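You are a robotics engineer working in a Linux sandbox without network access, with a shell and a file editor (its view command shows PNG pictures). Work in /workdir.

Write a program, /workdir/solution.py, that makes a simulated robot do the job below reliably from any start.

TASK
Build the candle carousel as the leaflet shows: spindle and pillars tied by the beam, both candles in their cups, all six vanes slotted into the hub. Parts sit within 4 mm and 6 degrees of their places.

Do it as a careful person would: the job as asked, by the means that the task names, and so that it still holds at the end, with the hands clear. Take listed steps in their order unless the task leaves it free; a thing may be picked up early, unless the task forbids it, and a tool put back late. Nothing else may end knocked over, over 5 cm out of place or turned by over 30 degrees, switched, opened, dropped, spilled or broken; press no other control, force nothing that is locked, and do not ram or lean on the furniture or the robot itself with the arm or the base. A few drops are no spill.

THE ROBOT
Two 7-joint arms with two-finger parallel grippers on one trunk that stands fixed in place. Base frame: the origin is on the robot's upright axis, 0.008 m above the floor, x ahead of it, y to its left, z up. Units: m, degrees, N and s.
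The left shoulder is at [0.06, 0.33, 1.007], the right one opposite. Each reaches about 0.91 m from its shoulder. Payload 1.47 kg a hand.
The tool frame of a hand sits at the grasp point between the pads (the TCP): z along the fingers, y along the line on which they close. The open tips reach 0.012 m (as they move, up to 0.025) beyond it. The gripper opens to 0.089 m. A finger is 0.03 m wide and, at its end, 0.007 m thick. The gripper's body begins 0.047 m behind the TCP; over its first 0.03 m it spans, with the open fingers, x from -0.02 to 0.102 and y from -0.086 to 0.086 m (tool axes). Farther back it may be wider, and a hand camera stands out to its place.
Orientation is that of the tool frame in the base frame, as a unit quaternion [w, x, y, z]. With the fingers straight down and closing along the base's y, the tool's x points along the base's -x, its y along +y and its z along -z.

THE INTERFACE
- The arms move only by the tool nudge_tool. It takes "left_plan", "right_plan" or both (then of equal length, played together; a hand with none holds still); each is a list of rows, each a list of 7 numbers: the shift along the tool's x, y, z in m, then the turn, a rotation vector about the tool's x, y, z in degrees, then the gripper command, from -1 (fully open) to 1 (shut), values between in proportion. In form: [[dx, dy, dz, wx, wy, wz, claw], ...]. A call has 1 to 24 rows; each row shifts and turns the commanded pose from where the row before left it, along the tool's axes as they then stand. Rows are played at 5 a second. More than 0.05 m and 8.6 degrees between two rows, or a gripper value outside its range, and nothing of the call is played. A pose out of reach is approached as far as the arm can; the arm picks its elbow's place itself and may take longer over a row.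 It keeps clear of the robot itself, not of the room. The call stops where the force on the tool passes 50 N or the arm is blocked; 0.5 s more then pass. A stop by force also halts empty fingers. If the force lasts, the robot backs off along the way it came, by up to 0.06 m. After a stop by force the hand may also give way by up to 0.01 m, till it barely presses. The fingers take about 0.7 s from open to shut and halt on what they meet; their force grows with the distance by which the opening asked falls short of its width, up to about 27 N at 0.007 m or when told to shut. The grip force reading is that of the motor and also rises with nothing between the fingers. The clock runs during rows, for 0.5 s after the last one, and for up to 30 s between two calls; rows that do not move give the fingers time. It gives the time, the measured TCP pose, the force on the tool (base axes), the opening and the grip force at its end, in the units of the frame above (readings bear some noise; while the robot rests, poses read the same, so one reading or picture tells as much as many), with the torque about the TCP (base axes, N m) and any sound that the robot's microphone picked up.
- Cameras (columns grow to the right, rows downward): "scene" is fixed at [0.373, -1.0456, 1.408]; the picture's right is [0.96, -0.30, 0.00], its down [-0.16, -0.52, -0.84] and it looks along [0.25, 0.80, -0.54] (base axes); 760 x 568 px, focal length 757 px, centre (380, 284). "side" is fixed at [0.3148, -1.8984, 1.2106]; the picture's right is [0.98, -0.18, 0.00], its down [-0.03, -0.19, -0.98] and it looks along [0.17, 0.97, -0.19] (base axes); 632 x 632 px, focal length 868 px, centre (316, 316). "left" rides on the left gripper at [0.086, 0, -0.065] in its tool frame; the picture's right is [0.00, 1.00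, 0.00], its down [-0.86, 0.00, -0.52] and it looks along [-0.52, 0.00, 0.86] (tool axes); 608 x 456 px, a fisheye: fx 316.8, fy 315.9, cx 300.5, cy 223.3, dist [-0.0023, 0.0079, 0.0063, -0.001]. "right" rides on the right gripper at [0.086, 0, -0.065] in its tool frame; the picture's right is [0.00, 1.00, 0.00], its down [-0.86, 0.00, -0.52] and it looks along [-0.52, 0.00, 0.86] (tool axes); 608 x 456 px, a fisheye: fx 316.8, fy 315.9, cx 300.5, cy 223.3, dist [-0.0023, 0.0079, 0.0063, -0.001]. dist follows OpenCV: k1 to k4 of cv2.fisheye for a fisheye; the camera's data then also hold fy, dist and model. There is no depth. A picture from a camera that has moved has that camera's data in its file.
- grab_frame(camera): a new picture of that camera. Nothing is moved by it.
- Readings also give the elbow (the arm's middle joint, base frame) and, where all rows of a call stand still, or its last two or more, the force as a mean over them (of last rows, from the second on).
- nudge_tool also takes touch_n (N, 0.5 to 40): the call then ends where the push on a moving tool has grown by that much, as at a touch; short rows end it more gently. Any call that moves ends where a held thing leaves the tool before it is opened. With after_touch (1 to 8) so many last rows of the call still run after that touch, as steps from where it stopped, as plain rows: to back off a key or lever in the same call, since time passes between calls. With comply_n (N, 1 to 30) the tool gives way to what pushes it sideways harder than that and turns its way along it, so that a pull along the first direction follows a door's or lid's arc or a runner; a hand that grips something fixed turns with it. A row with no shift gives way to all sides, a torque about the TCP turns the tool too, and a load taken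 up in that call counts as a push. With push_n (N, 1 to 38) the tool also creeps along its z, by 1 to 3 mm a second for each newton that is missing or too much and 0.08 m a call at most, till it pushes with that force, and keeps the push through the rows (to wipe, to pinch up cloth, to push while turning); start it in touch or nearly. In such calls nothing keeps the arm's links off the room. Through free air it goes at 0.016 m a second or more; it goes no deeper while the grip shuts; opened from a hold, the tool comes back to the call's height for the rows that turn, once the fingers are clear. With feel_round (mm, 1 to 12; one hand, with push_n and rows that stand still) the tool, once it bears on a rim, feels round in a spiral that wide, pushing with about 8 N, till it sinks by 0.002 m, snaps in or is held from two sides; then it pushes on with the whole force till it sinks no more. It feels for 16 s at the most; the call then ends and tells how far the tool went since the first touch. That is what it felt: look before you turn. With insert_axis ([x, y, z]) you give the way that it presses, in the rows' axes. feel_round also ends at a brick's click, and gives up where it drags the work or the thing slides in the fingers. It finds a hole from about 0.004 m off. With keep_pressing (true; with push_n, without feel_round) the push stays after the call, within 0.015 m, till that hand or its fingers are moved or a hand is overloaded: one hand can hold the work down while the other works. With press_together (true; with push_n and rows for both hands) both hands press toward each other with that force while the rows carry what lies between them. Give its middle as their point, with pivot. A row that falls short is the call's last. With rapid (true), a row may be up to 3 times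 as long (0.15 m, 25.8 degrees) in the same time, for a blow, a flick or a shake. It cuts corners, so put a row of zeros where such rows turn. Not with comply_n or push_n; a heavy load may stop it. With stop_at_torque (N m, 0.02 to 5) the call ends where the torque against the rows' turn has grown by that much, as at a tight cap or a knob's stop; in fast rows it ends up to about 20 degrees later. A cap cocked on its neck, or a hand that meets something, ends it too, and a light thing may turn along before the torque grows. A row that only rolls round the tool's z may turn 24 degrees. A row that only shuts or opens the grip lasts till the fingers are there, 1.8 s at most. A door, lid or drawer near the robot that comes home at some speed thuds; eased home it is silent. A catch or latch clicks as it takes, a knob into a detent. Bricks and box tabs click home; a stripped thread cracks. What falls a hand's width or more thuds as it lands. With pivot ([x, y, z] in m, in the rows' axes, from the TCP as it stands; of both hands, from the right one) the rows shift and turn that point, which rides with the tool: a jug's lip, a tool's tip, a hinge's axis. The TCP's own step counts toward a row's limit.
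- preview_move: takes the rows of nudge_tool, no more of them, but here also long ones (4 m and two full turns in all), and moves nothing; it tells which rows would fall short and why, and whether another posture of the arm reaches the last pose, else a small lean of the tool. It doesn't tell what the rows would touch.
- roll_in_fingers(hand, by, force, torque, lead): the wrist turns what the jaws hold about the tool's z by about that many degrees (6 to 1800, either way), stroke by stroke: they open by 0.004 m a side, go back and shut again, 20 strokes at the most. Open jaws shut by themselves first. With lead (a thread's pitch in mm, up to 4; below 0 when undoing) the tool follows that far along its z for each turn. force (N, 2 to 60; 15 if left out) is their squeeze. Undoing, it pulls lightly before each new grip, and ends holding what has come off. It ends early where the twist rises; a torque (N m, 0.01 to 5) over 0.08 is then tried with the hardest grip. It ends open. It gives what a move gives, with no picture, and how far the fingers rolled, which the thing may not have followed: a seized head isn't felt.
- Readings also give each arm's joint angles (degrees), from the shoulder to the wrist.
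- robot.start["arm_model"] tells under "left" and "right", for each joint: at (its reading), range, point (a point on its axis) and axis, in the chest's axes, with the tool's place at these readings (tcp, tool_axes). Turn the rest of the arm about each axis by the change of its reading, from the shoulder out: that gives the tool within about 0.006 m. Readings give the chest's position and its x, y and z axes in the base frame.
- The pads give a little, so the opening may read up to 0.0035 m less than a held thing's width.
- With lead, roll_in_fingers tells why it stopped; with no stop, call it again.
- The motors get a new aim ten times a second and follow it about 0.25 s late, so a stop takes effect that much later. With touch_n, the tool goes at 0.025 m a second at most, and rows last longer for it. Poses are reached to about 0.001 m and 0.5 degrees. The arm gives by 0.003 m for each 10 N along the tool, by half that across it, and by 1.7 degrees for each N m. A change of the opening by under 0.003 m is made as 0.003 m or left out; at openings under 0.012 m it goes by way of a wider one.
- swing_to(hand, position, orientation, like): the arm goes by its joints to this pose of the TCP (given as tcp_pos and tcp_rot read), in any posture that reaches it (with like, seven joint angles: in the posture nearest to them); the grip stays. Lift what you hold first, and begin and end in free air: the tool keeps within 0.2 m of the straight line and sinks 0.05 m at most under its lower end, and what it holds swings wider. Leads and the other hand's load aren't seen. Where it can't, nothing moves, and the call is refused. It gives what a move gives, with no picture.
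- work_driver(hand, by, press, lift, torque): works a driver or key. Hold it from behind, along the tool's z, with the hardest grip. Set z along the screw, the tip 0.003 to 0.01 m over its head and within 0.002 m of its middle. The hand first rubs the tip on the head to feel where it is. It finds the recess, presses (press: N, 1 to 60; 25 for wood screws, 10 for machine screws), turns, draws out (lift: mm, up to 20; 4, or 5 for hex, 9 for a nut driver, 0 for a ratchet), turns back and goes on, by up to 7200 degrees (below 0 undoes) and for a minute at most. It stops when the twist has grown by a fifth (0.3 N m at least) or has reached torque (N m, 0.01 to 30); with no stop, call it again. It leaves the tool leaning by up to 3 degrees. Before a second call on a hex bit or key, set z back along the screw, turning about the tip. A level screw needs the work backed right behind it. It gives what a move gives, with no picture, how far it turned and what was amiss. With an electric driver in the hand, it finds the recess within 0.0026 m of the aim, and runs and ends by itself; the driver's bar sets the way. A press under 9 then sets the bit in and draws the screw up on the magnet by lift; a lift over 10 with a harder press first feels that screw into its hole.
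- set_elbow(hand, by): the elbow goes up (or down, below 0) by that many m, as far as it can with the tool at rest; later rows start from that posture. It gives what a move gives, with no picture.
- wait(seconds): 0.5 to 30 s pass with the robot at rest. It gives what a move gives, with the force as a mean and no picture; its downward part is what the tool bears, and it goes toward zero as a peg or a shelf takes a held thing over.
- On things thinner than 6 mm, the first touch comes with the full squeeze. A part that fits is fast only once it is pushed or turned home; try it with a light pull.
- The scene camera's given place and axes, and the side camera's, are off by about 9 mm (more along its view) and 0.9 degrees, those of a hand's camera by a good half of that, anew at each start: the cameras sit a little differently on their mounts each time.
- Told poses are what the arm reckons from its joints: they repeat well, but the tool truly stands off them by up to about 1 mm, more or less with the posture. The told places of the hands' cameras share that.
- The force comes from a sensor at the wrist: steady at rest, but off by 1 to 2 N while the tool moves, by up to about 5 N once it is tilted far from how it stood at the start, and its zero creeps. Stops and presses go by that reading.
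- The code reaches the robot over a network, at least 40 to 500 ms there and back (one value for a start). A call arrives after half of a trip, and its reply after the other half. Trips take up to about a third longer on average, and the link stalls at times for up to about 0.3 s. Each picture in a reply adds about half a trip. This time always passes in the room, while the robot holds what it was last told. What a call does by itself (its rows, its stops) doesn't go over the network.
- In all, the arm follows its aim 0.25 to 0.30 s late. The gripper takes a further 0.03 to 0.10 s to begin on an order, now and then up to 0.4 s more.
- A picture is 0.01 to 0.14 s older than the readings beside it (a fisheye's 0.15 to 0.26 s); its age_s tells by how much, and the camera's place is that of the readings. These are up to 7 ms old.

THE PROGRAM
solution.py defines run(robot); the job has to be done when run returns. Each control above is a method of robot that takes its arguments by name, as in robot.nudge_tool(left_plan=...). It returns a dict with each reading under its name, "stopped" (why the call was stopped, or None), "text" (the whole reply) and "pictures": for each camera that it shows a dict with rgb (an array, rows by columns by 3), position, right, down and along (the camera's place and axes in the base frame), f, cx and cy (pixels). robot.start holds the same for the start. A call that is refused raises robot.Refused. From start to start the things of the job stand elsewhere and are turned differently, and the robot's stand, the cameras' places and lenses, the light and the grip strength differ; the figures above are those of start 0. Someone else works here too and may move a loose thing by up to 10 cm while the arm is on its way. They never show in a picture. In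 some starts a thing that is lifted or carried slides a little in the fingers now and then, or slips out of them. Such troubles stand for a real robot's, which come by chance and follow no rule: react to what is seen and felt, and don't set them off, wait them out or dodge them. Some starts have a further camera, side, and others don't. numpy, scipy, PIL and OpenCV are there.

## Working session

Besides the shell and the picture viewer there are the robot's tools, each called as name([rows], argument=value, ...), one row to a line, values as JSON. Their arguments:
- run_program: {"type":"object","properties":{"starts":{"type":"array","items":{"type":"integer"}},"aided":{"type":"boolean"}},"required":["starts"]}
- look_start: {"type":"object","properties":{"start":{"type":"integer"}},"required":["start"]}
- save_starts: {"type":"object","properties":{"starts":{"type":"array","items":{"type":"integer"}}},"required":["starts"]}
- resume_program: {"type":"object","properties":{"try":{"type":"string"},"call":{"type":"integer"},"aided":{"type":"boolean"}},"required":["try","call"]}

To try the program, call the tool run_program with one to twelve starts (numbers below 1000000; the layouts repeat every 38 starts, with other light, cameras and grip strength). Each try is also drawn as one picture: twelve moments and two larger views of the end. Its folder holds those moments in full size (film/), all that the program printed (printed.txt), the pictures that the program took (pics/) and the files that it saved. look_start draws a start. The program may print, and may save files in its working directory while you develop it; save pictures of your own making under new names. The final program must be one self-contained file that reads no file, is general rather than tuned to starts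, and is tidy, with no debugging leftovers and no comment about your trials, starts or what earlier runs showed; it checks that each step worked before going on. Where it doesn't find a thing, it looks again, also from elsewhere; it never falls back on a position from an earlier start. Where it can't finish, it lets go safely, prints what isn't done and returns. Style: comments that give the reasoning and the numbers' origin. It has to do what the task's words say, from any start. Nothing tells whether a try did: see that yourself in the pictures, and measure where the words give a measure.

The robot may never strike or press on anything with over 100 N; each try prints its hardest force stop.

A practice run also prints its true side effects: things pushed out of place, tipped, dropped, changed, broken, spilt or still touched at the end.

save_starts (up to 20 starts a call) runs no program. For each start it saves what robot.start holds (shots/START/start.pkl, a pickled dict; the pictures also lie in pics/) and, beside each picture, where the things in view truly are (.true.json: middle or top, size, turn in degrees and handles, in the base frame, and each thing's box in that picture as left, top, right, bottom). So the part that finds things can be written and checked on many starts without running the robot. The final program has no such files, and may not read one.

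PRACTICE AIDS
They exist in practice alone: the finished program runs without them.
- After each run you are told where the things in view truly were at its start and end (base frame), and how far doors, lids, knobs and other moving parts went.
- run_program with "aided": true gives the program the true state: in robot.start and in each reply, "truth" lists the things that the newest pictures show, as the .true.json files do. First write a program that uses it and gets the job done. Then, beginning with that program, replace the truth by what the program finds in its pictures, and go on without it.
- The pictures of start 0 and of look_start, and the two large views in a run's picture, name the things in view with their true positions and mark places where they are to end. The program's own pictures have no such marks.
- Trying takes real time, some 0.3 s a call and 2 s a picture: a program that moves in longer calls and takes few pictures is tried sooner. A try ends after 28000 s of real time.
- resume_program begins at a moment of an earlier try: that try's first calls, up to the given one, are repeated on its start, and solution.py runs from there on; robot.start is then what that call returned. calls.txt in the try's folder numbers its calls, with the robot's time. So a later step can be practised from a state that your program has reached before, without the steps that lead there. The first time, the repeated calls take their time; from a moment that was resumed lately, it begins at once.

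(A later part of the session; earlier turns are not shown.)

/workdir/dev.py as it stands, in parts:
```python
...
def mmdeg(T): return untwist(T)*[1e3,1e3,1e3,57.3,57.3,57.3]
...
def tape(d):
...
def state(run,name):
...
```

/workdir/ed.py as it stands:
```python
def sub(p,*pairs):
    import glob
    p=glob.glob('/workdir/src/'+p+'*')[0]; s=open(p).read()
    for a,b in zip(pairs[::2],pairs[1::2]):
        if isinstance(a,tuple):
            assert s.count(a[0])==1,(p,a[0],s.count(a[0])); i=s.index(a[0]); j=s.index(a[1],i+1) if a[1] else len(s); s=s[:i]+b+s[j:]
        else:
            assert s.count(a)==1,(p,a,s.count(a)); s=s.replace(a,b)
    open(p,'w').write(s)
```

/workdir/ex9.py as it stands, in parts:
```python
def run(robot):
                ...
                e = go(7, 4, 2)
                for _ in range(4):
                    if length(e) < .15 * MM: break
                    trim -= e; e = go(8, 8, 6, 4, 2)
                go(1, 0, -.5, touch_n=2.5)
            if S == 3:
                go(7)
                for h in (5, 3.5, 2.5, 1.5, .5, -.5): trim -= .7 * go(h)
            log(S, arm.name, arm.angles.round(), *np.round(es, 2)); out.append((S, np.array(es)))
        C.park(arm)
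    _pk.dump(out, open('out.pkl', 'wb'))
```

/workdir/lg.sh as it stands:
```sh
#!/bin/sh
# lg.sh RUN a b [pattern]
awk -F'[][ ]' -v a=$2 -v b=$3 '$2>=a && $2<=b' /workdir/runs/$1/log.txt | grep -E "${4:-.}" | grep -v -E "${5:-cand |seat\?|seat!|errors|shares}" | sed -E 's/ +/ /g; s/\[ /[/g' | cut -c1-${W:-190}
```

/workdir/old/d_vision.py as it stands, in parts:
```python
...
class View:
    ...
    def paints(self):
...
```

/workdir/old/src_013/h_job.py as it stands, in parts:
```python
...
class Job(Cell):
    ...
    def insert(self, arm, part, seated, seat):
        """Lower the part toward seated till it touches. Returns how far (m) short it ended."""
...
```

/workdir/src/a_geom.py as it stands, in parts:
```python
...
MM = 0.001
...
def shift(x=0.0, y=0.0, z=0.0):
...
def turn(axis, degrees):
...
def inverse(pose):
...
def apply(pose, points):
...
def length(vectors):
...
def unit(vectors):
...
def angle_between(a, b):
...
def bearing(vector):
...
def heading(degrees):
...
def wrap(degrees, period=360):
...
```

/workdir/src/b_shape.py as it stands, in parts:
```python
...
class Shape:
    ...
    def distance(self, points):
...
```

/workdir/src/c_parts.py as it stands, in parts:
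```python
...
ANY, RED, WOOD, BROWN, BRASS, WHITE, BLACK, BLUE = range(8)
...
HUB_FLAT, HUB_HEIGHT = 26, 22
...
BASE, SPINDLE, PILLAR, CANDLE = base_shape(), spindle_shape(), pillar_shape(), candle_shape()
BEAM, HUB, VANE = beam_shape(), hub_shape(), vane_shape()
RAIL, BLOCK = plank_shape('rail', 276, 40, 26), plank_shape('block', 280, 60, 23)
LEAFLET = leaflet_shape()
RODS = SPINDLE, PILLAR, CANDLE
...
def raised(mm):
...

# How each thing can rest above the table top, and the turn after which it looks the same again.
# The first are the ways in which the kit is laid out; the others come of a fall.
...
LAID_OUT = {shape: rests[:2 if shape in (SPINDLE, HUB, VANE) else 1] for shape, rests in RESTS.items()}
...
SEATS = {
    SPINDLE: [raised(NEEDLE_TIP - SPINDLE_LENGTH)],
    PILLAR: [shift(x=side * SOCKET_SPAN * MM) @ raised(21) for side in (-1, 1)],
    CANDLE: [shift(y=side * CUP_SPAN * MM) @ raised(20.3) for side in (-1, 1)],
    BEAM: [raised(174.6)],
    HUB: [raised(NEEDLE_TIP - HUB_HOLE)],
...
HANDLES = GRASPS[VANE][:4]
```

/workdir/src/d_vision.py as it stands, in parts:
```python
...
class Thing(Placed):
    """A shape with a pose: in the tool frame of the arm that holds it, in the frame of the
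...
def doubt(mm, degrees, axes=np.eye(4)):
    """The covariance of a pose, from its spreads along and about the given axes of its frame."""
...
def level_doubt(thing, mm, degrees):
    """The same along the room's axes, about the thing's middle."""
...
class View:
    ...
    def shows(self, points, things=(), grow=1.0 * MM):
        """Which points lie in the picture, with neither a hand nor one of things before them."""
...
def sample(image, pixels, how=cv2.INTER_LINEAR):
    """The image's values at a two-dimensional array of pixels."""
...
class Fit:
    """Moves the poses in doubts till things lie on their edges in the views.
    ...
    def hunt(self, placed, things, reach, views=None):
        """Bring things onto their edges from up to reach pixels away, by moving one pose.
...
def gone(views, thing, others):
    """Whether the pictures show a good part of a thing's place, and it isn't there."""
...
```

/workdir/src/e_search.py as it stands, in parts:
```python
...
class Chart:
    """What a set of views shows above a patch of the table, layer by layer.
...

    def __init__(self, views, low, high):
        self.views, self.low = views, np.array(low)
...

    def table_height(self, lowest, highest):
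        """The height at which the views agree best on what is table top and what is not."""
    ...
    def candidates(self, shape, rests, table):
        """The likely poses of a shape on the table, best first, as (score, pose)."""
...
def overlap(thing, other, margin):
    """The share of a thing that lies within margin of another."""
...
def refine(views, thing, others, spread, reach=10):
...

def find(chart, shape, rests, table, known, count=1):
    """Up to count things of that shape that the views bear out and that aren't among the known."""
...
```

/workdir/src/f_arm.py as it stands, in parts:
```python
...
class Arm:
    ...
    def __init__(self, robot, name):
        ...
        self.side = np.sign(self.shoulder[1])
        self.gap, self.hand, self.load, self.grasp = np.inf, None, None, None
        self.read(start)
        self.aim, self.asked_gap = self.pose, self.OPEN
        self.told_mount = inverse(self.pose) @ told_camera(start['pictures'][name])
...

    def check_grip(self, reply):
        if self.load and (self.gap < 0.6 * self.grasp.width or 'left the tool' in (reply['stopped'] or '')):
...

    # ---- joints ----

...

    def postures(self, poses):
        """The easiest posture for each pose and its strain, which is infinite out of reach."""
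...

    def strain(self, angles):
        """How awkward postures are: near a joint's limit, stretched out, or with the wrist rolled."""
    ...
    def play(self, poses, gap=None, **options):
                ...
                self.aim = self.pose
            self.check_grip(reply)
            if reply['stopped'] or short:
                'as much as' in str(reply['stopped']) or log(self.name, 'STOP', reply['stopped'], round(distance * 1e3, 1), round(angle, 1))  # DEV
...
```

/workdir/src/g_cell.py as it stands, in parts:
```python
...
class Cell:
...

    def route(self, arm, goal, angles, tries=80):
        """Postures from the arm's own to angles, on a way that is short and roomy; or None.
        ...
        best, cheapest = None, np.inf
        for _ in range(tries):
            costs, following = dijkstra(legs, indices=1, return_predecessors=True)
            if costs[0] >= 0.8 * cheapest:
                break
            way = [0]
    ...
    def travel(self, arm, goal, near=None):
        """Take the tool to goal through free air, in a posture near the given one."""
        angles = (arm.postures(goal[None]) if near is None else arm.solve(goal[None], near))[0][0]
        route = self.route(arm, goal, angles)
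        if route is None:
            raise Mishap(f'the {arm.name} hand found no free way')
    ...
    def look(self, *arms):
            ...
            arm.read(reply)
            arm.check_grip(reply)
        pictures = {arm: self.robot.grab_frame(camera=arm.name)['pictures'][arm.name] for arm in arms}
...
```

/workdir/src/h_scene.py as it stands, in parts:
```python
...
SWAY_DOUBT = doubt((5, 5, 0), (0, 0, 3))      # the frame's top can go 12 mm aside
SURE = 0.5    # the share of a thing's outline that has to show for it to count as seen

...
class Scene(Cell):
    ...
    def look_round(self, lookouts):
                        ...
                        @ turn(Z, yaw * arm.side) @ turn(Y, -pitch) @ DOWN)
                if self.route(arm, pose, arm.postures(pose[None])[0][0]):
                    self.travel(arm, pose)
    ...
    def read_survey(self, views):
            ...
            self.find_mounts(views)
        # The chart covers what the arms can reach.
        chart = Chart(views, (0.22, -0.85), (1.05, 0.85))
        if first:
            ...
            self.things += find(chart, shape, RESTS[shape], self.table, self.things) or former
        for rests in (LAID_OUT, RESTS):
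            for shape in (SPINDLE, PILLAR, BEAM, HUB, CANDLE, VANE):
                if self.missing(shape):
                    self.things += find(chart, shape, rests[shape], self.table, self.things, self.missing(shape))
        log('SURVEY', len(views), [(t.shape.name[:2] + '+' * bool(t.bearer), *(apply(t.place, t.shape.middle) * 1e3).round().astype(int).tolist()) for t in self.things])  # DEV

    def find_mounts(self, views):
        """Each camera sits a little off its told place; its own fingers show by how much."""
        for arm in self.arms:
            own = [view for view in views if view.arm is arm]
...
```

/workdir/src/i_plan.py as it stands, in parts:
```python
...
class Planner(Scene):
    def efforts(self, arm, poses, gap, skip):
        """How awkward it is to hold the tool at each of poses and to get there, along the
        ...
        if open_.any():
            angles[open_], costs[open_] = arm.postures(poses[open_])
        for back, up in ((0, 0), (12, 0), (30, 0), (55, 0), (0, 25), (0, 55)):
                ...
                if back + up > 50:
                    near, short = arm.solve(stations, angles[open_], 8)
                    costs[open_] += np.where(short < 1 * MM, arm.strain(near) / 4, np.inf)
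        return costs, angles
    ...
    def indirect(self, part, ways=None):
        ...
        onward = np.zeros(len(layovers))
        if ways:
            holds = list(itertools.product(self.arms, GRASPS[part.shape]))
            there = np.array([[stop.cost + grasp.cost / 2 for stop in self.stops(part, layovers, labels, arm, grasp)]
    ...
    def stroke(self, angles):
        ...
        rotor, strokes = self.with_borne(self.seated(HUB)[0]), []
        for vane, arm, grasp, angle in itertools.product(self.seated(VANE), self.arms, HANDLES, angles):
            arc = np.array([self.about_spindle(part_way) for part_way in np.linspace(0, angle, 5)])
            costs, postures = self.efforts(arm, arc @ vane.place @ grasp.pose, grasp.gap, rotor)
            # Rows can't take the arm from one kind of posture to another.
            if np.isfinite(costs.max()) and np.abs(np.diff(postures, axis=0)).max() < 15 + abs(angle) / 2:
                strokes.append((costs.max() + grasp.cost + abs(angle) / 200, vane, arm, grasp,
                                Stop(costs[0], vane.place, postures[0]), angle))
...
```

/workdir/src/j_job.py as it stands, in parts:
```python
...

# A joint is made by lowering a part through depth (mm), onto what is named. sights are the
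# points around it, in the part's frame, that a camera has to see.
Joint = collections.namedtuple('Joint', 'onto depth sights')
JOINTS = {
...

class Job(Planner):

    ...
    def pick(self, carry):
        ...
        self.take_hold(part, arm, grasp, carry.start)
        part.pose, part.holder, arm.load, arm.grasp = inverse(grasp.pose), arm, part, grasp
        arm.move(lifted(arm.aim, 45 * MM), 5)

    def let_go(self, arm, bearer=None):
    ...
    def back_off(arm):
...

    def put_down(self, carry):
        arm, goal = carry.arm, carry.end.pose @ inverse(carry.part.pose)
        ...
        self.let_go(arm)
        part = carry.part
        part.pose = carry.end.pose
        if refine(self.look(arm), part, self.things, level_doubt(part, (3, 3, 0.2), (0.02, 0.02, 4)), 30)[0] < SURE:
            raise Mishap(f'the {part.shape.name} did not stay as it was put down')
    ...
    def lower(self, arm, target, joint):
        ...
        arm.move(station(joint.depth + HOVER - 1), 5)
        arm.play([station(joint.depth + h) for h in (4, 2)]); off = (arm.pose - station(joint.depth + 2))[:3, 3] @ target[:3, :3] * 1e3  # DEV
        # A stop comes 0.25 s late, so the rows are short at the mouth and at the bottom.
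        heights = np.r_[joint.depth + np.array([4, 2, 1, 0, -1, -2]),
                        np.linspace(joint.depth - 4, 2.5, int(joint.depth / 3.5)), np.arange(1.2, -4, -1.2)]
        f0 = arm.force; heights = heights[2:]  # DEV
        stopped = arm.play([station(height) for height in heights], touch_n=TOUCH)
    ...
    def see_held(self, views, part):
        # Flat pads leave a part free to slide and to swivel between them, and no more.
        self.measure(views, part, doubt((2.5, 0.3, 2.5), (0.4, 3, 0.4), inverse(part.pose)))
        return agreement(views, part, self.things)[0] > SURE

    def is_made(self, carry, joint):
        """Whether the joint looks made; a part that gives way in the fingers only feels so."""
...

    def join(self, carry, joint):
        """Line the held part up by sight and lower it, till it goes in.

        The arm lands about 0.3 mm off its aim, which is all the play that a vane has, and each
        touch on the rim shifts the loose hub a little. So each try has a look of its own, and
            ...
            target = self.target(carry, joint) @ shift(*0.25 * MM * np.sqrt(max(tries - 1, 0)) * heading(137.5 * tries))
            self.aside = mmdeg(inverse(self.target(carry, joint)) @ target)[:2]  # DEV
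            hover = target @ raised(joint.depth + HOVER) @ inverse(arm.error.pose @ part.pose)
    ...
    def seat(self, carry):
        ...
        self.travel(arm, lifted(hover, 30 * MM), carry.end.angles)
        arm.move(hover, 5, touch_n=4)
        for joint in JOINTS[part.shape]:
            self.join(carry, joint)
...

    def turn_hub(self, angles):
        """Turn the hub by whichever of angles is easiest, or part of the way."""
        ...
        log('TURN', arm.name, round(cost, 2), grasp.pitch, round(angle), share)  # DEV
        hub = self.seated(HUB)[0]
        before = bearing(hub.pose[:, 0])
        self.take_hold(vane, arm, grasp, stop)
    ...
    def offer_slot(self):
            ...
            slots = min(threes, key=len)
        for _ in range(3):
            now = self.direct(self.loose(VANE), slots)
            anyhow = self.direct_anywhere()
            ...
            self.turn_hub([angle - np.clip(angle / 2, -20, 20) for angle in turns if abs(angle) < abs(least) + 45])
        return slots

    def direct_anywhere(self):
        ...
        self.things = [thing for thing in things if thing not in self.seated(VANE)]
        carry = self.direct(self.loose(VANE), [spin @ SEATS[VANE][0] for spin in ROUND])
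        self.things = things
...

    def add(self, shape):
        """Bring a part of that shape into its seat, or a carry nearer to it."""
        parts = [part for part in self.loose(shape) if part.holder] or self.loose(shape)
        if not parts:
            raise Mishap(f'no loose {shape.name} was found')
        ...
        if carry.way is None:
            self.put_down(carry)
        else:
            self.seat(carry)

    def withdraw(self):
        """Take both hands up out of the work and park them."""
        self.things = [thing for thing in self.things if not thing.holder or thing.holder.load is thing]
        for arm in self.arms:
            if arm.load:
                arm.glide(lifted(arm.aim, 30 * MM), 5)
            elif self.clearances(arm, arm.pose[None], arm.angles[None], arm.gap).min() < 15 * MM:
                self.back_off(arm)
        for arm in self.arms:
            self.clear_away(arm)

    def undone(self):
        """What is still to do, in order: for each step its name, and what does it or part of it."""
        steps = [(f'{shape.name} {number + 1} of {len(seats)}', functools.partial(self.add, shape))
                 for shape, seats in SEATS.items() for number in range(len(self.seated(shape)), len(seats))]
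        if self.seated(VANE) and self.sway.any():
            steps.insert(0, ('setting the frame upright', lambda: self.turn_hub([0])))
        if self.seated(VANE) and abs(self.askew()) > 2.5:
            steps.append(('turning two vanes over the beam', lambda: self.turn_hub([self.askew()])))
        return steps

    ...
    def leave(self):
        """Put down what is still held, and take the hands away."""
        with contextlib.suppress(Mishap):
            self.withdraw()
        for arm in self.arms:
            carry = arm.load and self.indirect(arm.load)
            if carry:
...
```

```bash
cd /workdir && cat > hd.py <<'E'
import pickle,glob,sys,numpy as np
for run in sorted(sum((glob.glob(f'runs/{a}_*') for a in sys.argv[1:]),[])):
    try: f=open(run+'/tape.pkl','rb'); pickle.load(f)
    except Exception: continue
    i=0; prev=None
    while True:
        try: n,k,r=pickle.load(f)
        except EOFError: break
        i+=1
        if isinstance(r,str) or 't' not in r or 'left_tcp_pos' not in r: continue
        h=k.get('hand') or ('left' if 'left_plan' in k else 'right')
        if r.get('heard') or (r['stopped'] and 'as much as' not in r['stopped']):
            print(run[5:],i,n[:5],h,r.get('heard'),(r['stopped'] or '')[:110],prev and prev[h+'_tcp_pos'],r[h+'_tcp_pos'],prev and prev[h+'_finger_gap'],r[h+'_finger_gap'])
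        prev=r
E
python3 hd.py 01? 021 | cut -c1-250
```

```text
012_start8 85 wait right thud  [0.4439, 0.0001, 0.9028] [0.4444, 0.0001, 0.9028] 0.0224 0.0224
014_start0 31 nudge left None stopped in row 9 (left hand): the held thing left the tool; the commanded pose is now the measured one [0.8505, 0.291, 0.8551] [0.8508, 0.2911, 0.9] 0.013 0.0
014_start0 62 swing left None stopped (left hand): the held thing left the tool; the commanded pose is now the measured one [0.8984, 0.2772, 0.9307] [0.8545, 0.1621, 0.8952] 0.0122 0.0
021_start5 37 nudge left thud, thud, thud, thud  [0.39, 0.39, 1.1469] [0.3901, 0.3899, 1.147] 0.0048 0.0887
021_start5 38 swing left thud  [0.3901, 0.3899, 1.147] [0.4, 0.5003, 1.0973] 0.0887 0.0887
```

```bash
cd /workdir && W=130 ./lg.sh 014_start0 20 100 'PLA|MISH|gap|pre-'; python3 tp.py 014_start0 26 70 spindle,block 2>&1 | cut -c1-200 | grep -E "^(2[6-9]|3[01]|5[5-9]|6[0-2]) |spindle" | uniq -f1 | head -24; python3 hd.py 00? | cut -c1-250; grep -l slipped runs/*/printed.txt runs/*/log.txt 2>/dev/null
```

```text
[24 40s] PLAN spindle left 0.0 30 [3. 54. -0. 66. -3. 30. 5.] True [41. 32. -0. 102. -1. 17. 2.]
[28 68s] pre-grasp spindle 0.92 83 [-0.34 -0.33 0.02 0. -0. 0. ]
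[30 74s] gap 13.0 [0. -1.4 0.4]
[31 77s] MISHAP the spindle slipped out of the left hand
[53 114s] PLAN spindle left 0.58 75 [-2. 68. 1. 48. 54. 31. -56.] True [42. 48. 0. 115. 1. -58. -0.]
[57 138s] pre-grasp spindle 0.77 90 [-0.4 -0.84 -0.72 0.5 0.26 0. ]
[59 144s] gap 12.200000000000001 [-0.3 -1.4 2.1]
[62 151s] MISHAP the spindle slipped out of the left hand
[78 180s] PLAN spindle left 0.25 60 [17. 62. -1. 59. -65. 30. 52.] True [41. 38. 0. 118. 2. -35. -1.]
[82 195s] pre-grasp spindle 0.76 91 [-0.79 -0.42 -0.07 0.47 -0.94 0. ]
[84 200s] gap 13.0 [0.3 -2. 0.2]
26 swing left 0  67.2  [823.4 291.5 902.6] [0.0, -1.1, 0.1] 28.8 [2, 44, 1, 76, -4, 30, 6] 
28    ('spindle', 857.0, 291.0, 832.0, 112.0, 0) ('block', 687.0, 232.0, 743.0, -92.0, 0)
29 nudge left 14 {'touch_n': 4} 72.4  [850.5 291.1 854.9] [0.0, -1.4, 0.1] 28.8 [2, 54, 1, 66, -4, 30, 6] 
30 nudge left 1  73.8  [850.5 291.  855.1] [0.0, -1.4, 0.4] 13.0 [2, 54, 1, 66, -4, 30, 6] 
31 nudge left 9  76.7 stopped in row 9 (left hand): the held thing left  [850.8 291.1 900. ] [0.4, -1.4, -0.3] 0.0 [2, 51, 1, 64, -4, 35, 6] 
36    ('spindle', 903.0, 295.0, 820.0, 107.0, 29)
39    ('spindle', 902.0, 295.0, 820.0, 107.0, 29) ('block', 687.0, 232.0, 743.0, -92.0, 0)
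42    ('spindle', 903.0, 295.0, 820.0, 107.0, 29)
52    ('spindle', 902.0, 295.0, 820.0, 108.0, 29)
55 swing left 0  136.2  [866.6 324.1 874.6] [-0.3, -1.2, 1.0] 28.8 [-4, 54, 1, 66, 61, 30, -65] 
57    ('spindle', 903.0, 295.0, 820.0, 107.0, 29) ('block', 687.0, 232.0, 743.0, -92.0, 0)
58 nudge left 15 {'touch_n': 4} 141.7  [901.6 299.1 838.6] [-0.5, -1.7, 0.8] 28.8 [-1, 68, -2, 48, 56, 31, -57] 
59 nudge left 1  144.0  [901.8 299.3 839. ] [-0.3, -1.4, 2.1] 12.2 [-1, 68, -2, 48, 56, 31, -57] 
60 nudge left 9  146.6  [902.1 299.2 882.9] [-0.2, -1.4, -0.1] 12.2 [0, 64, -3, 50, 54, 34, -53] 
61 swing left 0  149.2  [898.4 277.2 930.7] [-0.3, -1.3, -0.1] 12.2 [4, 58, -7, 54, 50, 32, -45] 
62 swing left 0  151.2 stopped (left hand): the held thing left the tool; [854.5 162.1 895.2] [0.8, -5.7, 0.5] 0.0 [1, 53, 21, 78, 38, -8, -46] 
67    ('spindle', 865.0, 153.0, 820.0, 125.0, 29)
70    ('spindle', 864.0, 153.0, 820.0, 125.0, 29) ('block', 687.0, 232.0, 743.0, -92.0, 0)
runs/014_start0/log.txt
runs/021_start5/log.txt
```

```bash
cd /workdir && grep -h 'cand spindle' runs/021_start5/log.txt | awk '$6>0.45' | cut -c1-100 | head -30; python3 - <<'E'
import glob,collections,numpy as np
D=collections.defaultdict(list)
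for f in glob.glob('/workdir/runs/021_*/log.txt'):
    for l in open(f):
        w=l.split()
        if w[2]=='cand' and float(w[5])>.45 and not('start5' in f and w[3]=='spindle'): D[w[3]].append((float(w[4]),float(w[5]),int(w[6])))
for k,v in D.items():
    v=np.array(v); g=v[v[:,1]>.65]; print(k,len(v),len(g),'score',np.percentile(g[:,0],[0,5,50]),'share hist',np.histogram(v[:,1],[.45,.55,.65,.75,.85,1])[0])
E
```

```text
[26 45s] cand spindle 0.47 0.94 217 [0.67 0.67 0.74] [-0.  0.  1.]
[26 45s] cand spindle 0.44 0.59 217 [0.66 0.65 0.74] [0.23 0.43 0.87]
[26 45s] cand spindle 0.43 0.52 181 [0.68 0.68 0.74] [-0.23 -0.44  0.87]
[63 128s] cand spindle 0.28 0.59 109 [ 0.93 -0.3   0.74] [-0.49 -0.03  0.87]
[63 128s] cand spindle 0.24 0.47 136 [ 0.82 -0.06  0.74] [ 0.4  -0.28  0.87]
[63 128s] cand spindle 0.23 0.49 188 [0.84 0.83 0.74] [ 0.47 -0.15  0.87]
[63 128s] cand spindle 0.22 0.61 38 [ 0.98 -0.3   0.74] [-0.47  0.17  0.87]
[63 128s] cand spindle 0.22 0.5 152 [1.03 0.83 0.74] [-0.31 -0.38  0.87]
[63 128s] cand spindle 0.22 0.58 117 [0.86 0.82 0.74] [-0.  0.  1.]
[81 181s] cand spindle 0.28 0.46 203 [0.69 0.42 0.74] [-0. -0.  1.]
[81 181s] cand spindle 0.28 0.59 75 [ 0.84 -0.05  0.74] [ 0.27 -0.41  0.87]
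[81 181s] cand spindle 0.24 0.58 110 [ 0.91 -0.28  0.74] [ 0.07 -0.49  0.87]
[81 181s] cand spindle 0.23 0.51 54 [ 1.   -0.43  0.74] [-0.3   0.39  0.87]
[81 181s] cand spindle 0.23 0.55 50 [ 0.93 -0.02  0.74] [ 0.34 -0.35  0.87]
[81 181s] cand spindle 0.23 0.49 183 [ 0.85 -0.09  0.74] [-0.    0.49  0.87]
[81 181s] cand spindle 0.23 0.47 110 [ 0.83 -0.08  0.74] [0.46 0.19 0.87]
[111 242s] cand spindle 0.24 0.54 245 [ 0.83 -0.07  0.74] [ 0.37 -0.33  0.87]
[111 242s] cand spindle 0.23 0.53 276 [ 0.93 -0.3   0.74] [-0.39 -0.3   0.87]
[111 242s] cand spindle 0.23 0.53 108 [ 0.92 -0.42  0.74] [0.3  0.39 0.87]
[111 242s] cand spindle 0.22 0.49 362 [ 0.92 -0.28  0.74] [-0.21 -0.44  0.87]
[111 242s] cand spindle 0.21 0.47 255 [0.87 0.84 0.74] [ 0.26 -0.42  0.87]
[111 242s] cand spindle 0.21 0.48 227 [0.83 0.84 0.74] [ 0.48 -0.11  0.87]
[111 242s] cand spindle 0.21 0.48 269 [ 0.9  -0.29  0.74] [ 0.16 -0.47  0.87]
[111 242s] cand spindle 0.21 0.5 544 [ 0.85 -0.09  0.74] [-0.35  0.36  0.87]
[111 242s] cand spindle 0.2 0.46 249 [1.03 0.83 0.74] [-0.12 -0.48  0.87]
[155 339s] cand spindle 0.27 0.55 118 [ 0.93 -0.31  0.74] [-0.49  0.    0.87]
[155 339s] cand spindle 0.25 0.48 161 [ 0.92 -0.29  0.74] [ 0.   -0.49  0.87]
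[155 339s] cand spindle 0.24 0.48 187 [0.84 0.84 0.74] [ 0.47 -0.16  0.87]
[155 339s] cand spindle 0.24 0.5 122 [ 0.82 -0.07  0.74] [ 0.4  -0.28  0.87]
[155 339s] cand spindle 0.23 0.62 34 [ 0.98 -0.3   0.74] [-0.46  0.17  0.87]
block 53 43 score [0.52  0.541 0.69 ] share hist [10  0  1  3 39]
rail 52 46 score [0.52   0.5625 0.68  ] share hist [ 3  3  0  4 42]
pillar 27 26 score [0.49 0.49 0.58] share hist [ 1  0  0  4 22]
beam 15 15 score [0.68  0.687 0.76 ] share hist [ 0  0  0  0 15]
hub 60 58 score [0.54 0.56 0.68] share hist [ 2  0  2  2 54]
candle 39 33 score [0.4   0.456 0.56 ] share hist [ 3  3  4  2 27]
vane 330 208 score [0.31   0.4735 0.63  ] share hist [ 55  64  16   3 192]
spindle 7 7 score [0.5   0.503 0.53 ] share hist [0 0 0 0 7]
```

```bash
cd /workdir && python3 - <<'E'
from ed import sub
sub('f_',
"        self.gap, self.hand, self.load, self.grasp = np.inf, None, None, None\n",
"        self.gap, self.hand, self.load, self.grasp = np.inf, None, None, None\n        self.astray = False    # whether the load hangs in the fingers in a way that isn't known\n",
("    def check_grip", "    # ---- joints"),
'''    def check_grip(self):
        """A part that slides may be caught again by a thinner piece: a needle, a peg or a blade."""
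        part = self.load
        if part and self.gap < 1:
            self.load = None
            raise Mishap(f'the {part.shape.name} slipped out of the {self.name} hand')
        if part and self.gap < self.grasp.width - 4.5 and not self.astray:
            self.astray = True
            raise Mishap(f'the {part.shape.name} slid far in the {self.name} hand')

''',
"            self.check_grip(reply)\n            if reply['stopped'] or short", "            self.check_grip()\n            if reply['stopped'] or short",
"        self.check_grip(reply)\n        if reply['stopped']:", "        self.check_grip()\n        if reply['stopped']:",
("    def postures(", "    def strain("),
'''    def postures(self, poses, near=None):
        """The easiest posture for each pose, or the one near that given; and its strain, which
        is infinite out of reach."""
        guesses = ([self.first_guess(poses, bend) for bend in (1, -1)] if near is None
                   else [np.tile(near, (len(poses), 1))])
        angles, short = self.solve(np.vstack([poses] * len(guesses)), np.vstack(guesses))
        strain = np.where(short < 0.5 * MM, self.strain(angles), np.inf)
        best = strain.reshape(len(guesses), -1).argmin(0) * len(poses) + np.arange(len(poses))
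        return angles[best], strain[best]

''')
sub('g_',
"arm.check_grip(reply)", "arm.check_grip()",
"tries=80):", "tries=400):",
"        for _ in range(tries):\n", "        for tried in range(tries):\n",
"            if costs[0] >= 0.8 * cheapest:\n", "            if costs[0] >= 0.8 * cheapest or (best and tried > 80):\n",
"*= 1.1", "*= 1.3",
"        angles = (arm.postures(goal[None]) if near is None else arm.solve(goal[None], near))[0][0]\n        route = self.route(arm, goal, angles)\n",
"        route = self.route(arm, goal, arm.postures(goal[None], near)[0][0])\n")
sub('h_',
"arm.postures(pose[None])[0][0]):", "arm.postures(pose[None])[0][0], 80):",
("        for rests in (LAID_OUT, RESTS):", "        log('SURVEY'"),
'''        for shape in (SPINDLE, PILLAR, BEAM, HUB, CANDLE, VANE):
            if self.missing(shape):
                self.things += find(chart, shape, RESTS[shape], self.table, self.things, self.missing(shape))
        for shape in SEATS:
            if self.missing(shape) and len(views) > 6:
                unexplained = Chart(views, *REACH, [thing for thing in self.things if BROWN not in thing.shape.solid_paints])
                self.things += find(unexplained, shape, tumbles(shape), self.table, self.things, self.missing(shape), True)
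''',
"        # The chart covers what the arms can reach.\n        chart = Chart(views, (0.22, -0.85), (1.05, 0.85))", "        chart = Chart(views, *REACH)",
"SURE = 0.5 ", "REACH = (0.22, -0.85), (1.05, 0.85)           # the corners of what the arms can reach\nSURE = 0.5 ")
sub('c_',
("# How each thing can rest", "ROUND = "),
'''# How each thing rests above the table top, and the turn after which it looks the same again.
RESTS = {
    BASE: [(raised(0), 180)], RAIL: [(raised(0), 180)], BLOCK: [(raised(0), 180)],
    LEAFLET: [(turn(Z, -160), 140)],
    SPINDLE: [(raised(0), 1), (raised(1.2) @ turn(Y, 29.5), 360)],
    PILLAR: [(raised(10), 1), (raised(9) @ turn(Y, 90), 180)],
    CANDLE: [(raised(5), 1), (raised(0), 1), (raised(7) @ turn(Y, 90), 360)],
    BEAM: [(raised(0), 180), (raised(12) @ turn(X, 90), 180)],
    HUB: [(raised(0), 60), (raised(HUB_HEIGHT) @ turn(X, 180), 60), (raised(HUB_FLAT) @ turn(Y, 90), 360)],
    VANE: [(raised(20.1) @ turn(Y, 3), 360), (raised(11) @ turn(Y, 6.5) @ turn(X, -33.5), 360)],
}
# The rests in which a part is put down to be taken anew.
LAYOVERS = {shape: rests if shape in (BEAM, HUB) else rests[1:] for shape, rests in RESTS.items()}


def tumbles(shape):
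    """Rests after a fall: at any slope, on the table or on a plank or the base, some 22 mm up."""
    slopes, rolls = {PILLAR: (range(20, 91, 10), [0]), CANDLE: (range(0, 151, 15), [0]),
                     SPINDLE: (range(0, 121, 12), [0]), HUB: (range(0, 181, 20), [0]),
                     BEAM: (range(0, 61, 10), range(0, 180, 45)),
                     VANE: (range(-48, 49, 16), range(0, 180, 30))}[shape]
    poses = [turn(Y, slope) @ turn(X, roll) for slope in slopes for roll in rolls]
    return [(shift(z=floor - (apply(pose, shape.balls[:, :3])[:, 2] - 0.8 * shape.balls[:, 3]).min()) @ pose, 360)
            for pose in poses for floor in (2 * MM, 22 * MM)]


''')
sub('e_',
("    def __init__(self, views, low, high):", "    def table_height"),
'''    def __init__(self, views, low, high, explained=()):
        """The paint of the explained things is left out, so that only what else there is shows."""
        self.views, self.low = views, np.array(low)
        self.size = np.ceil((np.array(high) - low) / self.CELL / 8).astype(int) * 8
        self.clear = [self.past(view, [arm.load for arm in view.told if arm.load], 0.4) for view in views]
        self.fresh = [self.past(view, explained, 1.5) if explained else 1 for view in views]
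        self.layers = {}

    @staticmethod
    def past(view, things, distance):
        """The part of a picture in which neither the hands nor things show within distance."""
        lens = view.picture
        rows, columns = lens['rgb'].shape[:2]
        pixels = np.stack(np.meshgrid(np.arange(2, columns, 4), np.arange(2, rows, 4)), -1)
        off_axis = (pixels - [lens['cx'], lens['cy']]) / [lens['f'], lens['fy']]
        angle = length(off_axis)[..., None]
        rays = np.concatenate([np.sin(angle) * unit(off_axis), np.cos(angle)], -1)
        shown = view.shows(apply(view.camera, distance * rays.reshape(-1, 3)), things, 3 * MM)
        return cv2.resize(shown.reshape(pixels.shape[:2]).astype(np.float32), (columns, rows))

    def sightings(self, paint, height):
        """Each view's share of the paint on the cells at that height, and whether it sees them."""
        coarse = np.stack(np.meshgrid(*(np.arange(3.5, n, 8) for n in self.size), indexing='ij'), -1)
        points = np.insert(self.low + coarse * self.CELL, 2, height, -1)
        for view, clear, fresh in zip(self.views, self.clear, self.fresh):
            pixels = cv2.resize(view.pixels(points).astype(np.float32), None, fx=8, fy=8)
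            yield sample(view.paints[paint] * fresh, pixels), sample(clear, pixels)

    def layer(self, paint, height):
        key = paint, round(height / (4 * MM))
        if key not in self.layers:
            shares, seen = np.array(list(self.sightings(paint, key[1] * 4 * MM))).swapaxes(0, 1)
            self.layers[key] = (shares * seen).sum(0) / (seen.sum(0) + 0.3)
        return self.layers[key]

''',
("def find(chart", None),
'''def find(chart, shape, rests, table, known, count=1, fallen=False):
    """Up to count things of that shape that the views bear out and that aren't among the known.
    For a fallen thing the rests are only rough."""
    found, sure = [], []
    for score, pose in chart.candidates(shape, rests, table)[:4 * count + 20]:
        thing = Thing(shape, pose)
        if len(sure) >= count and score < 0.8 * sure[count - 1]:
            break
        if any(overlap(thing, other, 3 * MM) > 0.5 for other in known):
            continue
        off = max(2.5, (shape.radius / 0.07) ** 2)    # mm; the larger a thing, the vaguer its place
        spread = level_doubt(thing, (off, off, 0.5), (0.05, 0.05, 3))
        if fallen:
            spread = doubt(2, 4 if shape in RODS else (8, 4, 4), shift(*shape.middle))
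            refine(chart.views, thing, known, 4 * spread, 16)
        share, points = refine(chart.views, thing, known, spread, 5 + 2 * off)
        log('cand', shape.name, round(score, 2), round(share, 2), points, thing.pose[:3, 3], thing.pose[:3, 2], fallen)  # DEV
        # A true fit shows three quarters of its outline or more; one to the leaflet's drawings
        # up to 0.6, with a score under 0.3.
        if share > (0.55 if fallen else 0.7) and share + score > 1:
            # Of two fits to one thing, the one that accounts for more edges is right.
            found = sorted(found + [((share - 0.5) * points, share, score, thing)], key=lambda fit: -fit[0])
            found = [fit for i, fit in enumerate(found)
                     if all(overlap(fit[-1], better[-1], 10 * MM) < 0.4 for better in found[:i])]
            sure = sorted((score for _, share, score, _ in found if share > 0.75), reverse=True)
    return [fit[-1] for fit in found[:count]]
''')
sub('i_',
"def efforts(self, arm, poses, gap, skip):", "def efforts(self, arm, poses, gap, skip, near=None):",
"= arm.postures(poses[open_])", "= arm.postures(poses[open_], near)",
"                    near, short = arm.solve(stations, angles[open_], 8)\n                    costs[open_] += np.where(short < 1 * MM, arm.strain(near) / 4, np.inf)",
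"                    there, short = arm.solve(stations, angles[open_], 8)\n                    costs[open_] += np.where(short < 1 * MM, arm.strain(there) / 4, np.inf)",
"        if ways:\n", "        if not ways:\n            # Fingers that reach past the part keep it from being laid quite down.\n            layovers = [lifted(pose, 15 * MM) for pose in layovers]\n        else:\n",
("            costs, postures = self.efforts(arm, arc", "                strokes.append"),
'''            poses = arc @ vane.place @ grasp.pose
            # Rows can't take the arm from one kind of posture to another.
            costs, postures = self.efforts(arm, poses, grasp.gap, rotor, arm.postures(poses[2:3])[0][0])
            if np.isfinite(costs.max()) and np.abs(np.diff(postures, axis=0)).max() < 15 + abs(angle) / 2:
''')
sub('j_',
"        part.pose, part.holder, arm.load, arm.grasp = inverse(grasp.pose), arm, part, grasp\n        arm.move(lifted(arm.aim, 45 * MM), 5)\n",
'''        part.pose, part.holder = inverse(grasp.pose), arm
        arm.load, arm.grasp, arm.astray, start = part, grasp, False, arm.aim
        try:
            fumble(self, arm)  # DEV
            arm.move(lifted(start, 45 * MM), 5)
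        except Mishap:
            # What is still in the fingers goes back down where it came from.
            if arm.load:
                arm.glide(start, 1.5, touch_n=TOUCH)
                self.let_go(arm)
            raise
''',
("    def put_down(self", "        part = carry.part\n        part.pose = carry.end"),
'''    def set_down(self, carry):
        """Lower the held part till it touches, and let go of it."""
        arm, goal = carry.arm, carry.end.pose @ inverse(carry.part.pose)
        self.travel(arm, lifted(goal, (90 if arm.astray else 30) * MM), carry.end.angles)
        arm.glide(lifted(goal, -20 * MM), 1.4, touch_n=TOUCH)
        log('put down', (arm.pose - goal)[:3, 3] * 1e3)  # DEV
        self.let_go(arm)

    def lay_over(self, carry):
        self.set_down(carry)
''',
"        if refine(self.look(arm), part, self.things, level_doubt(part, (3, 3, 0.2), (0.02, 0.02, 4)), 30)[0] < SURE:",
"        spread = level_doubt(part, (3, 3, 0.2), (0.02, 0.02, 4))\n        if refine(self.look(carry.arm), part, self.things, spread, 30)[0] < SURE:",
"            self.put_down(carry)\n        else:", "            self.lay_over(carry)\n        else:",
"# A joint is made by lowering a part through depth (mm), onto what is named. sights are the\n# points around it, in the part's frame, that a camera has to see.\n",
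"# A joint is made by lowering a part through depth (mm), onto what is named. sights are the\n# points around it, in the part's frame, that a camera has to see.\n",
"        arm.play([station(joint.depth + h) for h in (4, 2)]); off = (arm.pose - station(joint.depth + 2))[:3, 3] @ target[:3, :3] * 1e3  # DEV\n", "",
"        f0 = arm.force; heights = heights[2:]  # DEV", "        f0 = arm.force; off = np.zeros(2)  # DEV",
("    def is_made", "    def join"),
'''    def find_held(self, views, part):
        """The same, and if the part doesn't show there, for one that has slid a long way."""
        before = part.pose
        if not self.see_held(views, part):
            part.pose = before
            for times, reach in ((5, 70), (2, 30)):
                Fit(views, {part: times ** 2 * grip_doubt(part)}, self.things).hunt(part, [part], reach)
            if not self.see_held(views, part):
                part.pose, part.holder.astray = before, True
                raise Mishap(f'the {part.shape.name} has shifted in the fingers')

    def is_made(self, carry, joint):
        """Whether the joint looks made; a part that gives way in the fingers only feels so."""
        views = self.look(*self.arms)
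        self.see_held(views, carry.part)
        off = inverse(self.target(carry, joint)) @ carry.part.place
        log('made?', mmdeg(off))  # DEV
        return (max(length(off[:2, 3]), off[2, 3]) < 3 * MM and angle_between(off[:3, 2], Z) < 7
                and not gone(views, carry.part, self.things))

''',
"        # Flat pads leave a part free to slide and to swivel between them, and no more.\n        self.measure(views, part, doubt((2.5, 0.3, 2.5), (0.4, 3, 0.4), inverse(part.pose)))",
'        """Fit the held part and the carousel to the views; returns whether the part shows."""\n        self.measure(views, part, grip_doubt(part))',
"class Job(Planner):", '''def grip_doubt(part):
    """Flat pads leave a part free to slide and to swivel between them, and no more."""
    return doubt((2.5, 0.3, 2.5), (0.4, 3, 0.4), inverse(part.pose))


class Job(Planner):''',
("        The arm lands about 0.3 mm", "            self.aside = "),
'''        The arm lands about 0.3 mm off its aim, which is all the play that a joint has, so it may
        take several tries. They spread out in a sunflower pattern, in case the views mislead.
        """
        arm, part = carry.arm, carry.part
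        near = False
        for tries in range(24):
            # The base stays put under a touch on the rim, but all that stands on it shifts a little.
            if not (near and tries % 4 and (part.shape in RODS or self.see_held(self.look(*self.arms), part))):
                self.find_held(self.watch(carry, joint), part)
            target = self.target(carry, joint) @ shift(*0.22 * MM * np.sqrt(tries) * heading(137.5 * tries))
''',
"        arm.move(hover, 5, touch_n=4)\n", "        if arm.glide(hover, 3, touch_n=TOUCH):\n            arm.move(lifted(arm.aim, HOVER * MM), 3)\n",
("        for _ in range(3):\n            now = self.direct", "        return slots"),
'''        for _ in range(4):
            now = self.direct(self.at_hand(VANE), slots)
            anyhow = self.direct_anywhere()
            if not self.seated(VANE) or not anyhow or (now and now.cost < anyhow.cost + 0.8):
                break
            turns = [wrap(bearing(anyhow.way[:, 0]) - bearing(slot[:, 0])) for slot in slots]
            least = min(turns, key=abs)
            # Within 20 degrees of the best side a slot is as good as there.
            stroke = self.stroke_toward([angle - np.clip(angle / 2, -20, 20)
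                                         for angle in turns if abs(angle) < abs(least) + 45])
            if not stroke:
                return self.free_seats(VANE)
            self.turn_hub(stroke)
''',
"carry = self.direct(self.loose(VANE), [spin", "carry = self.direct(self.at_hand(VANE), [spin",
("    def turn_hub(self", "        hub = self.seated(HUB)[0]\n        before"),
'''    def stroke_toward(self, angles):
        """The easiest stroke by one of angles, or else part of the way; or None."""
        return next(filter(None, (self.stroke(np.divide(angles, parts)) for parts in (1, 2, 3))), None)

    def turn_hub(self, stroke):
        """Turn the hub by a vane, which also brings a leaning frame upright."""
        if not stroke:
            raise Mishap('no hand can turn the hub')
        cost, vane, arm, grasp, stop, angle = stroke
        log('TURN', arm.name, round(cost, 2), grasp.pitch, round(angle))  # DEV
''',
"self.turn_hub([0])", "self.turn_hub(self.stroke([0]))",
"self.turn_hub([self.askew()])", "self.turn_hub(self.stroke_toward([self.askew()]))",
"        parts = [part for part in self.loose(shape) if part.holder] or self.loose(shape)\n", "        parts = self.at_hand(shape)\n",
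"    def add(self, shape):", '''    def at_hand(self, shape):
        return [part for part in self.loose(shape) if part.holder] or self.loose(shape)

    def add(self, shape):''',
("    def withdraw(self", "    def undone"),
'''    def withdraw(self):
        """Take both hands up out of the work and park them."""
        self.things = [thing for thing in self.things if not thing.holder or thing.holder.load is thing]
        for arm in self.arms:
            if arm.load:
                arm.glide(lifted(arm.aim, 30 * MM), 5)
            elif self.clearances(arm, arm.pose[None], arm.angles[None], arm.gap).min() < 15 * MM:
                self.back_off(arm)
        for arm in sorted(self.arms, key=lambda arm: bool(arm.load)):
            if arm.load and arm.astray:
                self.unload(arm)
            self.clear_away(arm)

    def unload(self, arm):
        carry = self.indirect(arm.load)
        if not carry:
            raise Mishap(f'there is no place to put the {arm.load.shape.name} down')
        self.set_down(carry)

''',
("        for arm in self.arms:\n            carry = arm.load and", "        with contextlib.suppress(Mishap):\n            self.withdraw()\n\n"),
'''        for arm in self.arms:
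            with contextlib.suppress(Mishap):
                if arm.load:
                    self.unload(arm)
''')
sub('i_', "        for vane, arm, grasp, angle in itertools.product(self.seated(VANE), self.arms, HANDLES, angles):",
"        free = [arm for arm in self.arms if not arm.load]\n        for vane, arm, grasp, angle in itertools.product(self.seated(VANE), free, HANDLES, angles):")
E
echo "def fumble(*a): pass" >> tap.py
cat > t19.py <<'E'
from dev import *
J=state('021_start0','1344M')
for ang in (-90,-60,30,60,90,114): t=time.time(); s=J.stroke([ang]); print(ang,s and (s[0],s[2].name,s[4].angles),time.time()-t)
E
python3 t19.py; grep -n LAID_OUT src/*
```

```text
-90 (np.float64(0.6137946280780435), 'right', array([   2.58,   34.4 ,    0.51,   72.42,   32.66,   93.89, -127.22])) 0.5563738346099854
-60 (np.float64(0.4634637050432795), 'right', array([   2.5 ,   34.4 ,    0.62,   72.42,   32.61,   93.87, -127.19])) 0.4641892910003662
30 (np.float64(0.6872637125814417), 'right', array([ 38.46,   5.05,   2.94, 149.21,  48.29, -43.75, -19.99])) 0.49890661239624023
60 None 0.49213743209838867
90 (np.float64(1.2365062990449178), 'right', array([ 35.16,   2.67,   6.15, 127.51, 107.26, -26.  , -82.27])) 0.46871280670166016
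114 (np.float64(1.3618659611717834), 'right', array([ 33.45,   2.67,   7.9 , 127.53, 107.14, -26.07, -82.18])) 0.5002000331878662
```

```bash
cd /workdir && ls && wc -l src/*.py && cat build.sh && cat tap.py
```

```text
build.sh
dev.py
ed.py
ex5.py
ex6.py
ex7.py
ex8.py
ex9.py
hd.py
lg.sh
mont.py
o1.txt
o2.txt
old
pics
pk.py
pk2.py
rp.py
runs
shots
sl.py
sn.py
solution.py
src
start0
t10.py
t11.py
t12.py
t13.py
t14.py
t15.py
t16.py
t17.py
t18.py
t19.py
t5.py
t6.py
t7.py
t8.py
t9.py
tap.py
tp.py
truth.py
v
   100 src/a_geom.py
   161 src/b_shape.py
   317 src/c_parts.py
   293 src/d_vision.py
   165 src/e_search.py
   221 src/f_arm.py
   206 src/g_cell.py
   258 src/h_scene.py
   127 src/i_plan.py
   404 src/j_job.py
  2252 total
#!/bin/sh
cd /workdir; cat src/*.py "$@" > solution.py


# ---- dev only ----
import pickle as _pk, time as _time, traceback as _tb
_run = run
_logf = None
def log(*a):
    global _logf
    if _logf is None: _logf = open('log.txt', 'w')
    print(f'[{_Tap.n} {_Tap.t:.0f}s]', *a, file=_logf, flush=True)
def mmdeg(T): return untwist(T)*[1e3,1e3,1e3,57.3,57.3,57.3]
class _Tap:
    n = 0; t = 0
    def __init__(s, r):
        s.start = dict(r.start); s.start['pictures'] = dict(r.start.get('pictures') or {})
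        for n in ('left', 'right'):
            if n not in s.start['pictures']: s.start['pictures'][n] = r.grab_frame(camera=n)['pictures'][n]
        s._r = r; s.Refused = r.Refused; s._f = open('tape.pkl', 'wb'); _pk.dump(s.start, s._f); s.truth = r.start.get('truth')
    def __getattr__(s, name):
        def call(**k):
            _Tap.n += 1
            try: rep = getattr(s._r, name)(**k)
            except s.Refused as e:
                _pk.dump((name, k, str(e)), s._f); s._f.flush(); log('REFUSED', name, e); raise
            c = dict(rep); c['pictures'] = {n: {a: b for a, b in p.items() if a != 'rgb'} for n, p in rep.get('pictures', {}).items()}
            _pk.dump((name, k, c), s._f); s._f.flush(); _Tap.t = rep.get('t', _Tap.t); s.truth = rep.get('truth'); s.last = rep
            return rep
        return call
def run(robot):
    np.set_printoptions(precision=2, suppress=True, linewidth=200)
    t0 = _time.time()
    try: _run(_Tap(robot))
    except Exception: log(_tb.format_exc()); print(_tb.format_exc()[-400:])
    log('END real', round(_time.time() - t0), 'cpu', round(_time.process_time()))
def snap(views, things, others):
    ims = []
    for view in views:
        im = cv2.resize(view.picture['rgb'][..., ::-1], None, fx=3, fy=3, interpolation=cv2.INTER_CUBIC)
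        for t in trace_all([view], things, others, 2):
            pl, cl = t.nearest_edges(np.zeros(t.count))
            for q, e, c in zip(view.pixels(apply(view.place(t.thing), t.points)), pl, cl):
                cv2.circle(im, tuple(int(v) for v in np.round((q * 3 + 1) * 16)), 22, (0,255,0) if abs(e) < .5 and c > .2 else (0,255,255) if abs(e) < 1 and c > .1 else (255,0,255), -1, cv2.LINE_AA, 4)
        ims.append(im)
    cv2.imwrite(f'snap{_Tap.n:03d}.jpg', np.hstack(ims), [1, 85])
    cs = [np.clip(v.pixels(v.place(things[-1])[:3, 3]) * 3, 320, [1824 - 320, 1368 - 320]).astype(int) for v in views]
    cv2.imwrite(f'zoom{_Tap.n:03d}.jpg', np.hstack([im[y-300:y+300, x-300:x+300] for im, (x, y) in zip(ims, cs)]), [1, 92])
def dump_state(job, name):
    arms = job.arms; T = list(job.things)
    T += [x for x in [job.base, job.leaflet] if x and x not in T]
    d = dict(n=len(job.things), things=[(t.shape.name, t.pose, arms.index(t.holder) if t.holder else None, T.index(t.bearer) if t.bearer in T else None) for t in T],
             arms=[dict(pose=a.pose, angles=a.angles, gap=a.gap, aim=a.aim, asked_gap=a.asked_gap, mount=a.mount.pose, error=a.error.pose, load=T.index(a.load) if a.load in T else None,
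                        grasp=GRASPS[a.load.shape].index(a.grasp) if a.load and a.grasp in GRASPS[a.load.shape] else None) for a in arms],
             table=(job.table.height, job.table.outline), sway=job.sway)
    _pk.dump(d, open(name, 'wb'))
_init = Job.__init__
def _keep(self, robot): _Tap.job = self; _init(self, robot)
Job.__init__ = _keep
_log = log
def log(*a):
    _log(*a)
    if a[0] in ('MISHAP', 'PLAN', 'TURN', 'SURVEY'): dump_state(_Tap.job, f'{getattr(_Tap, "dir", ".")}/state{_Tap.n}{a[0][0]}.pkl')
def fumble(*a): pass
```

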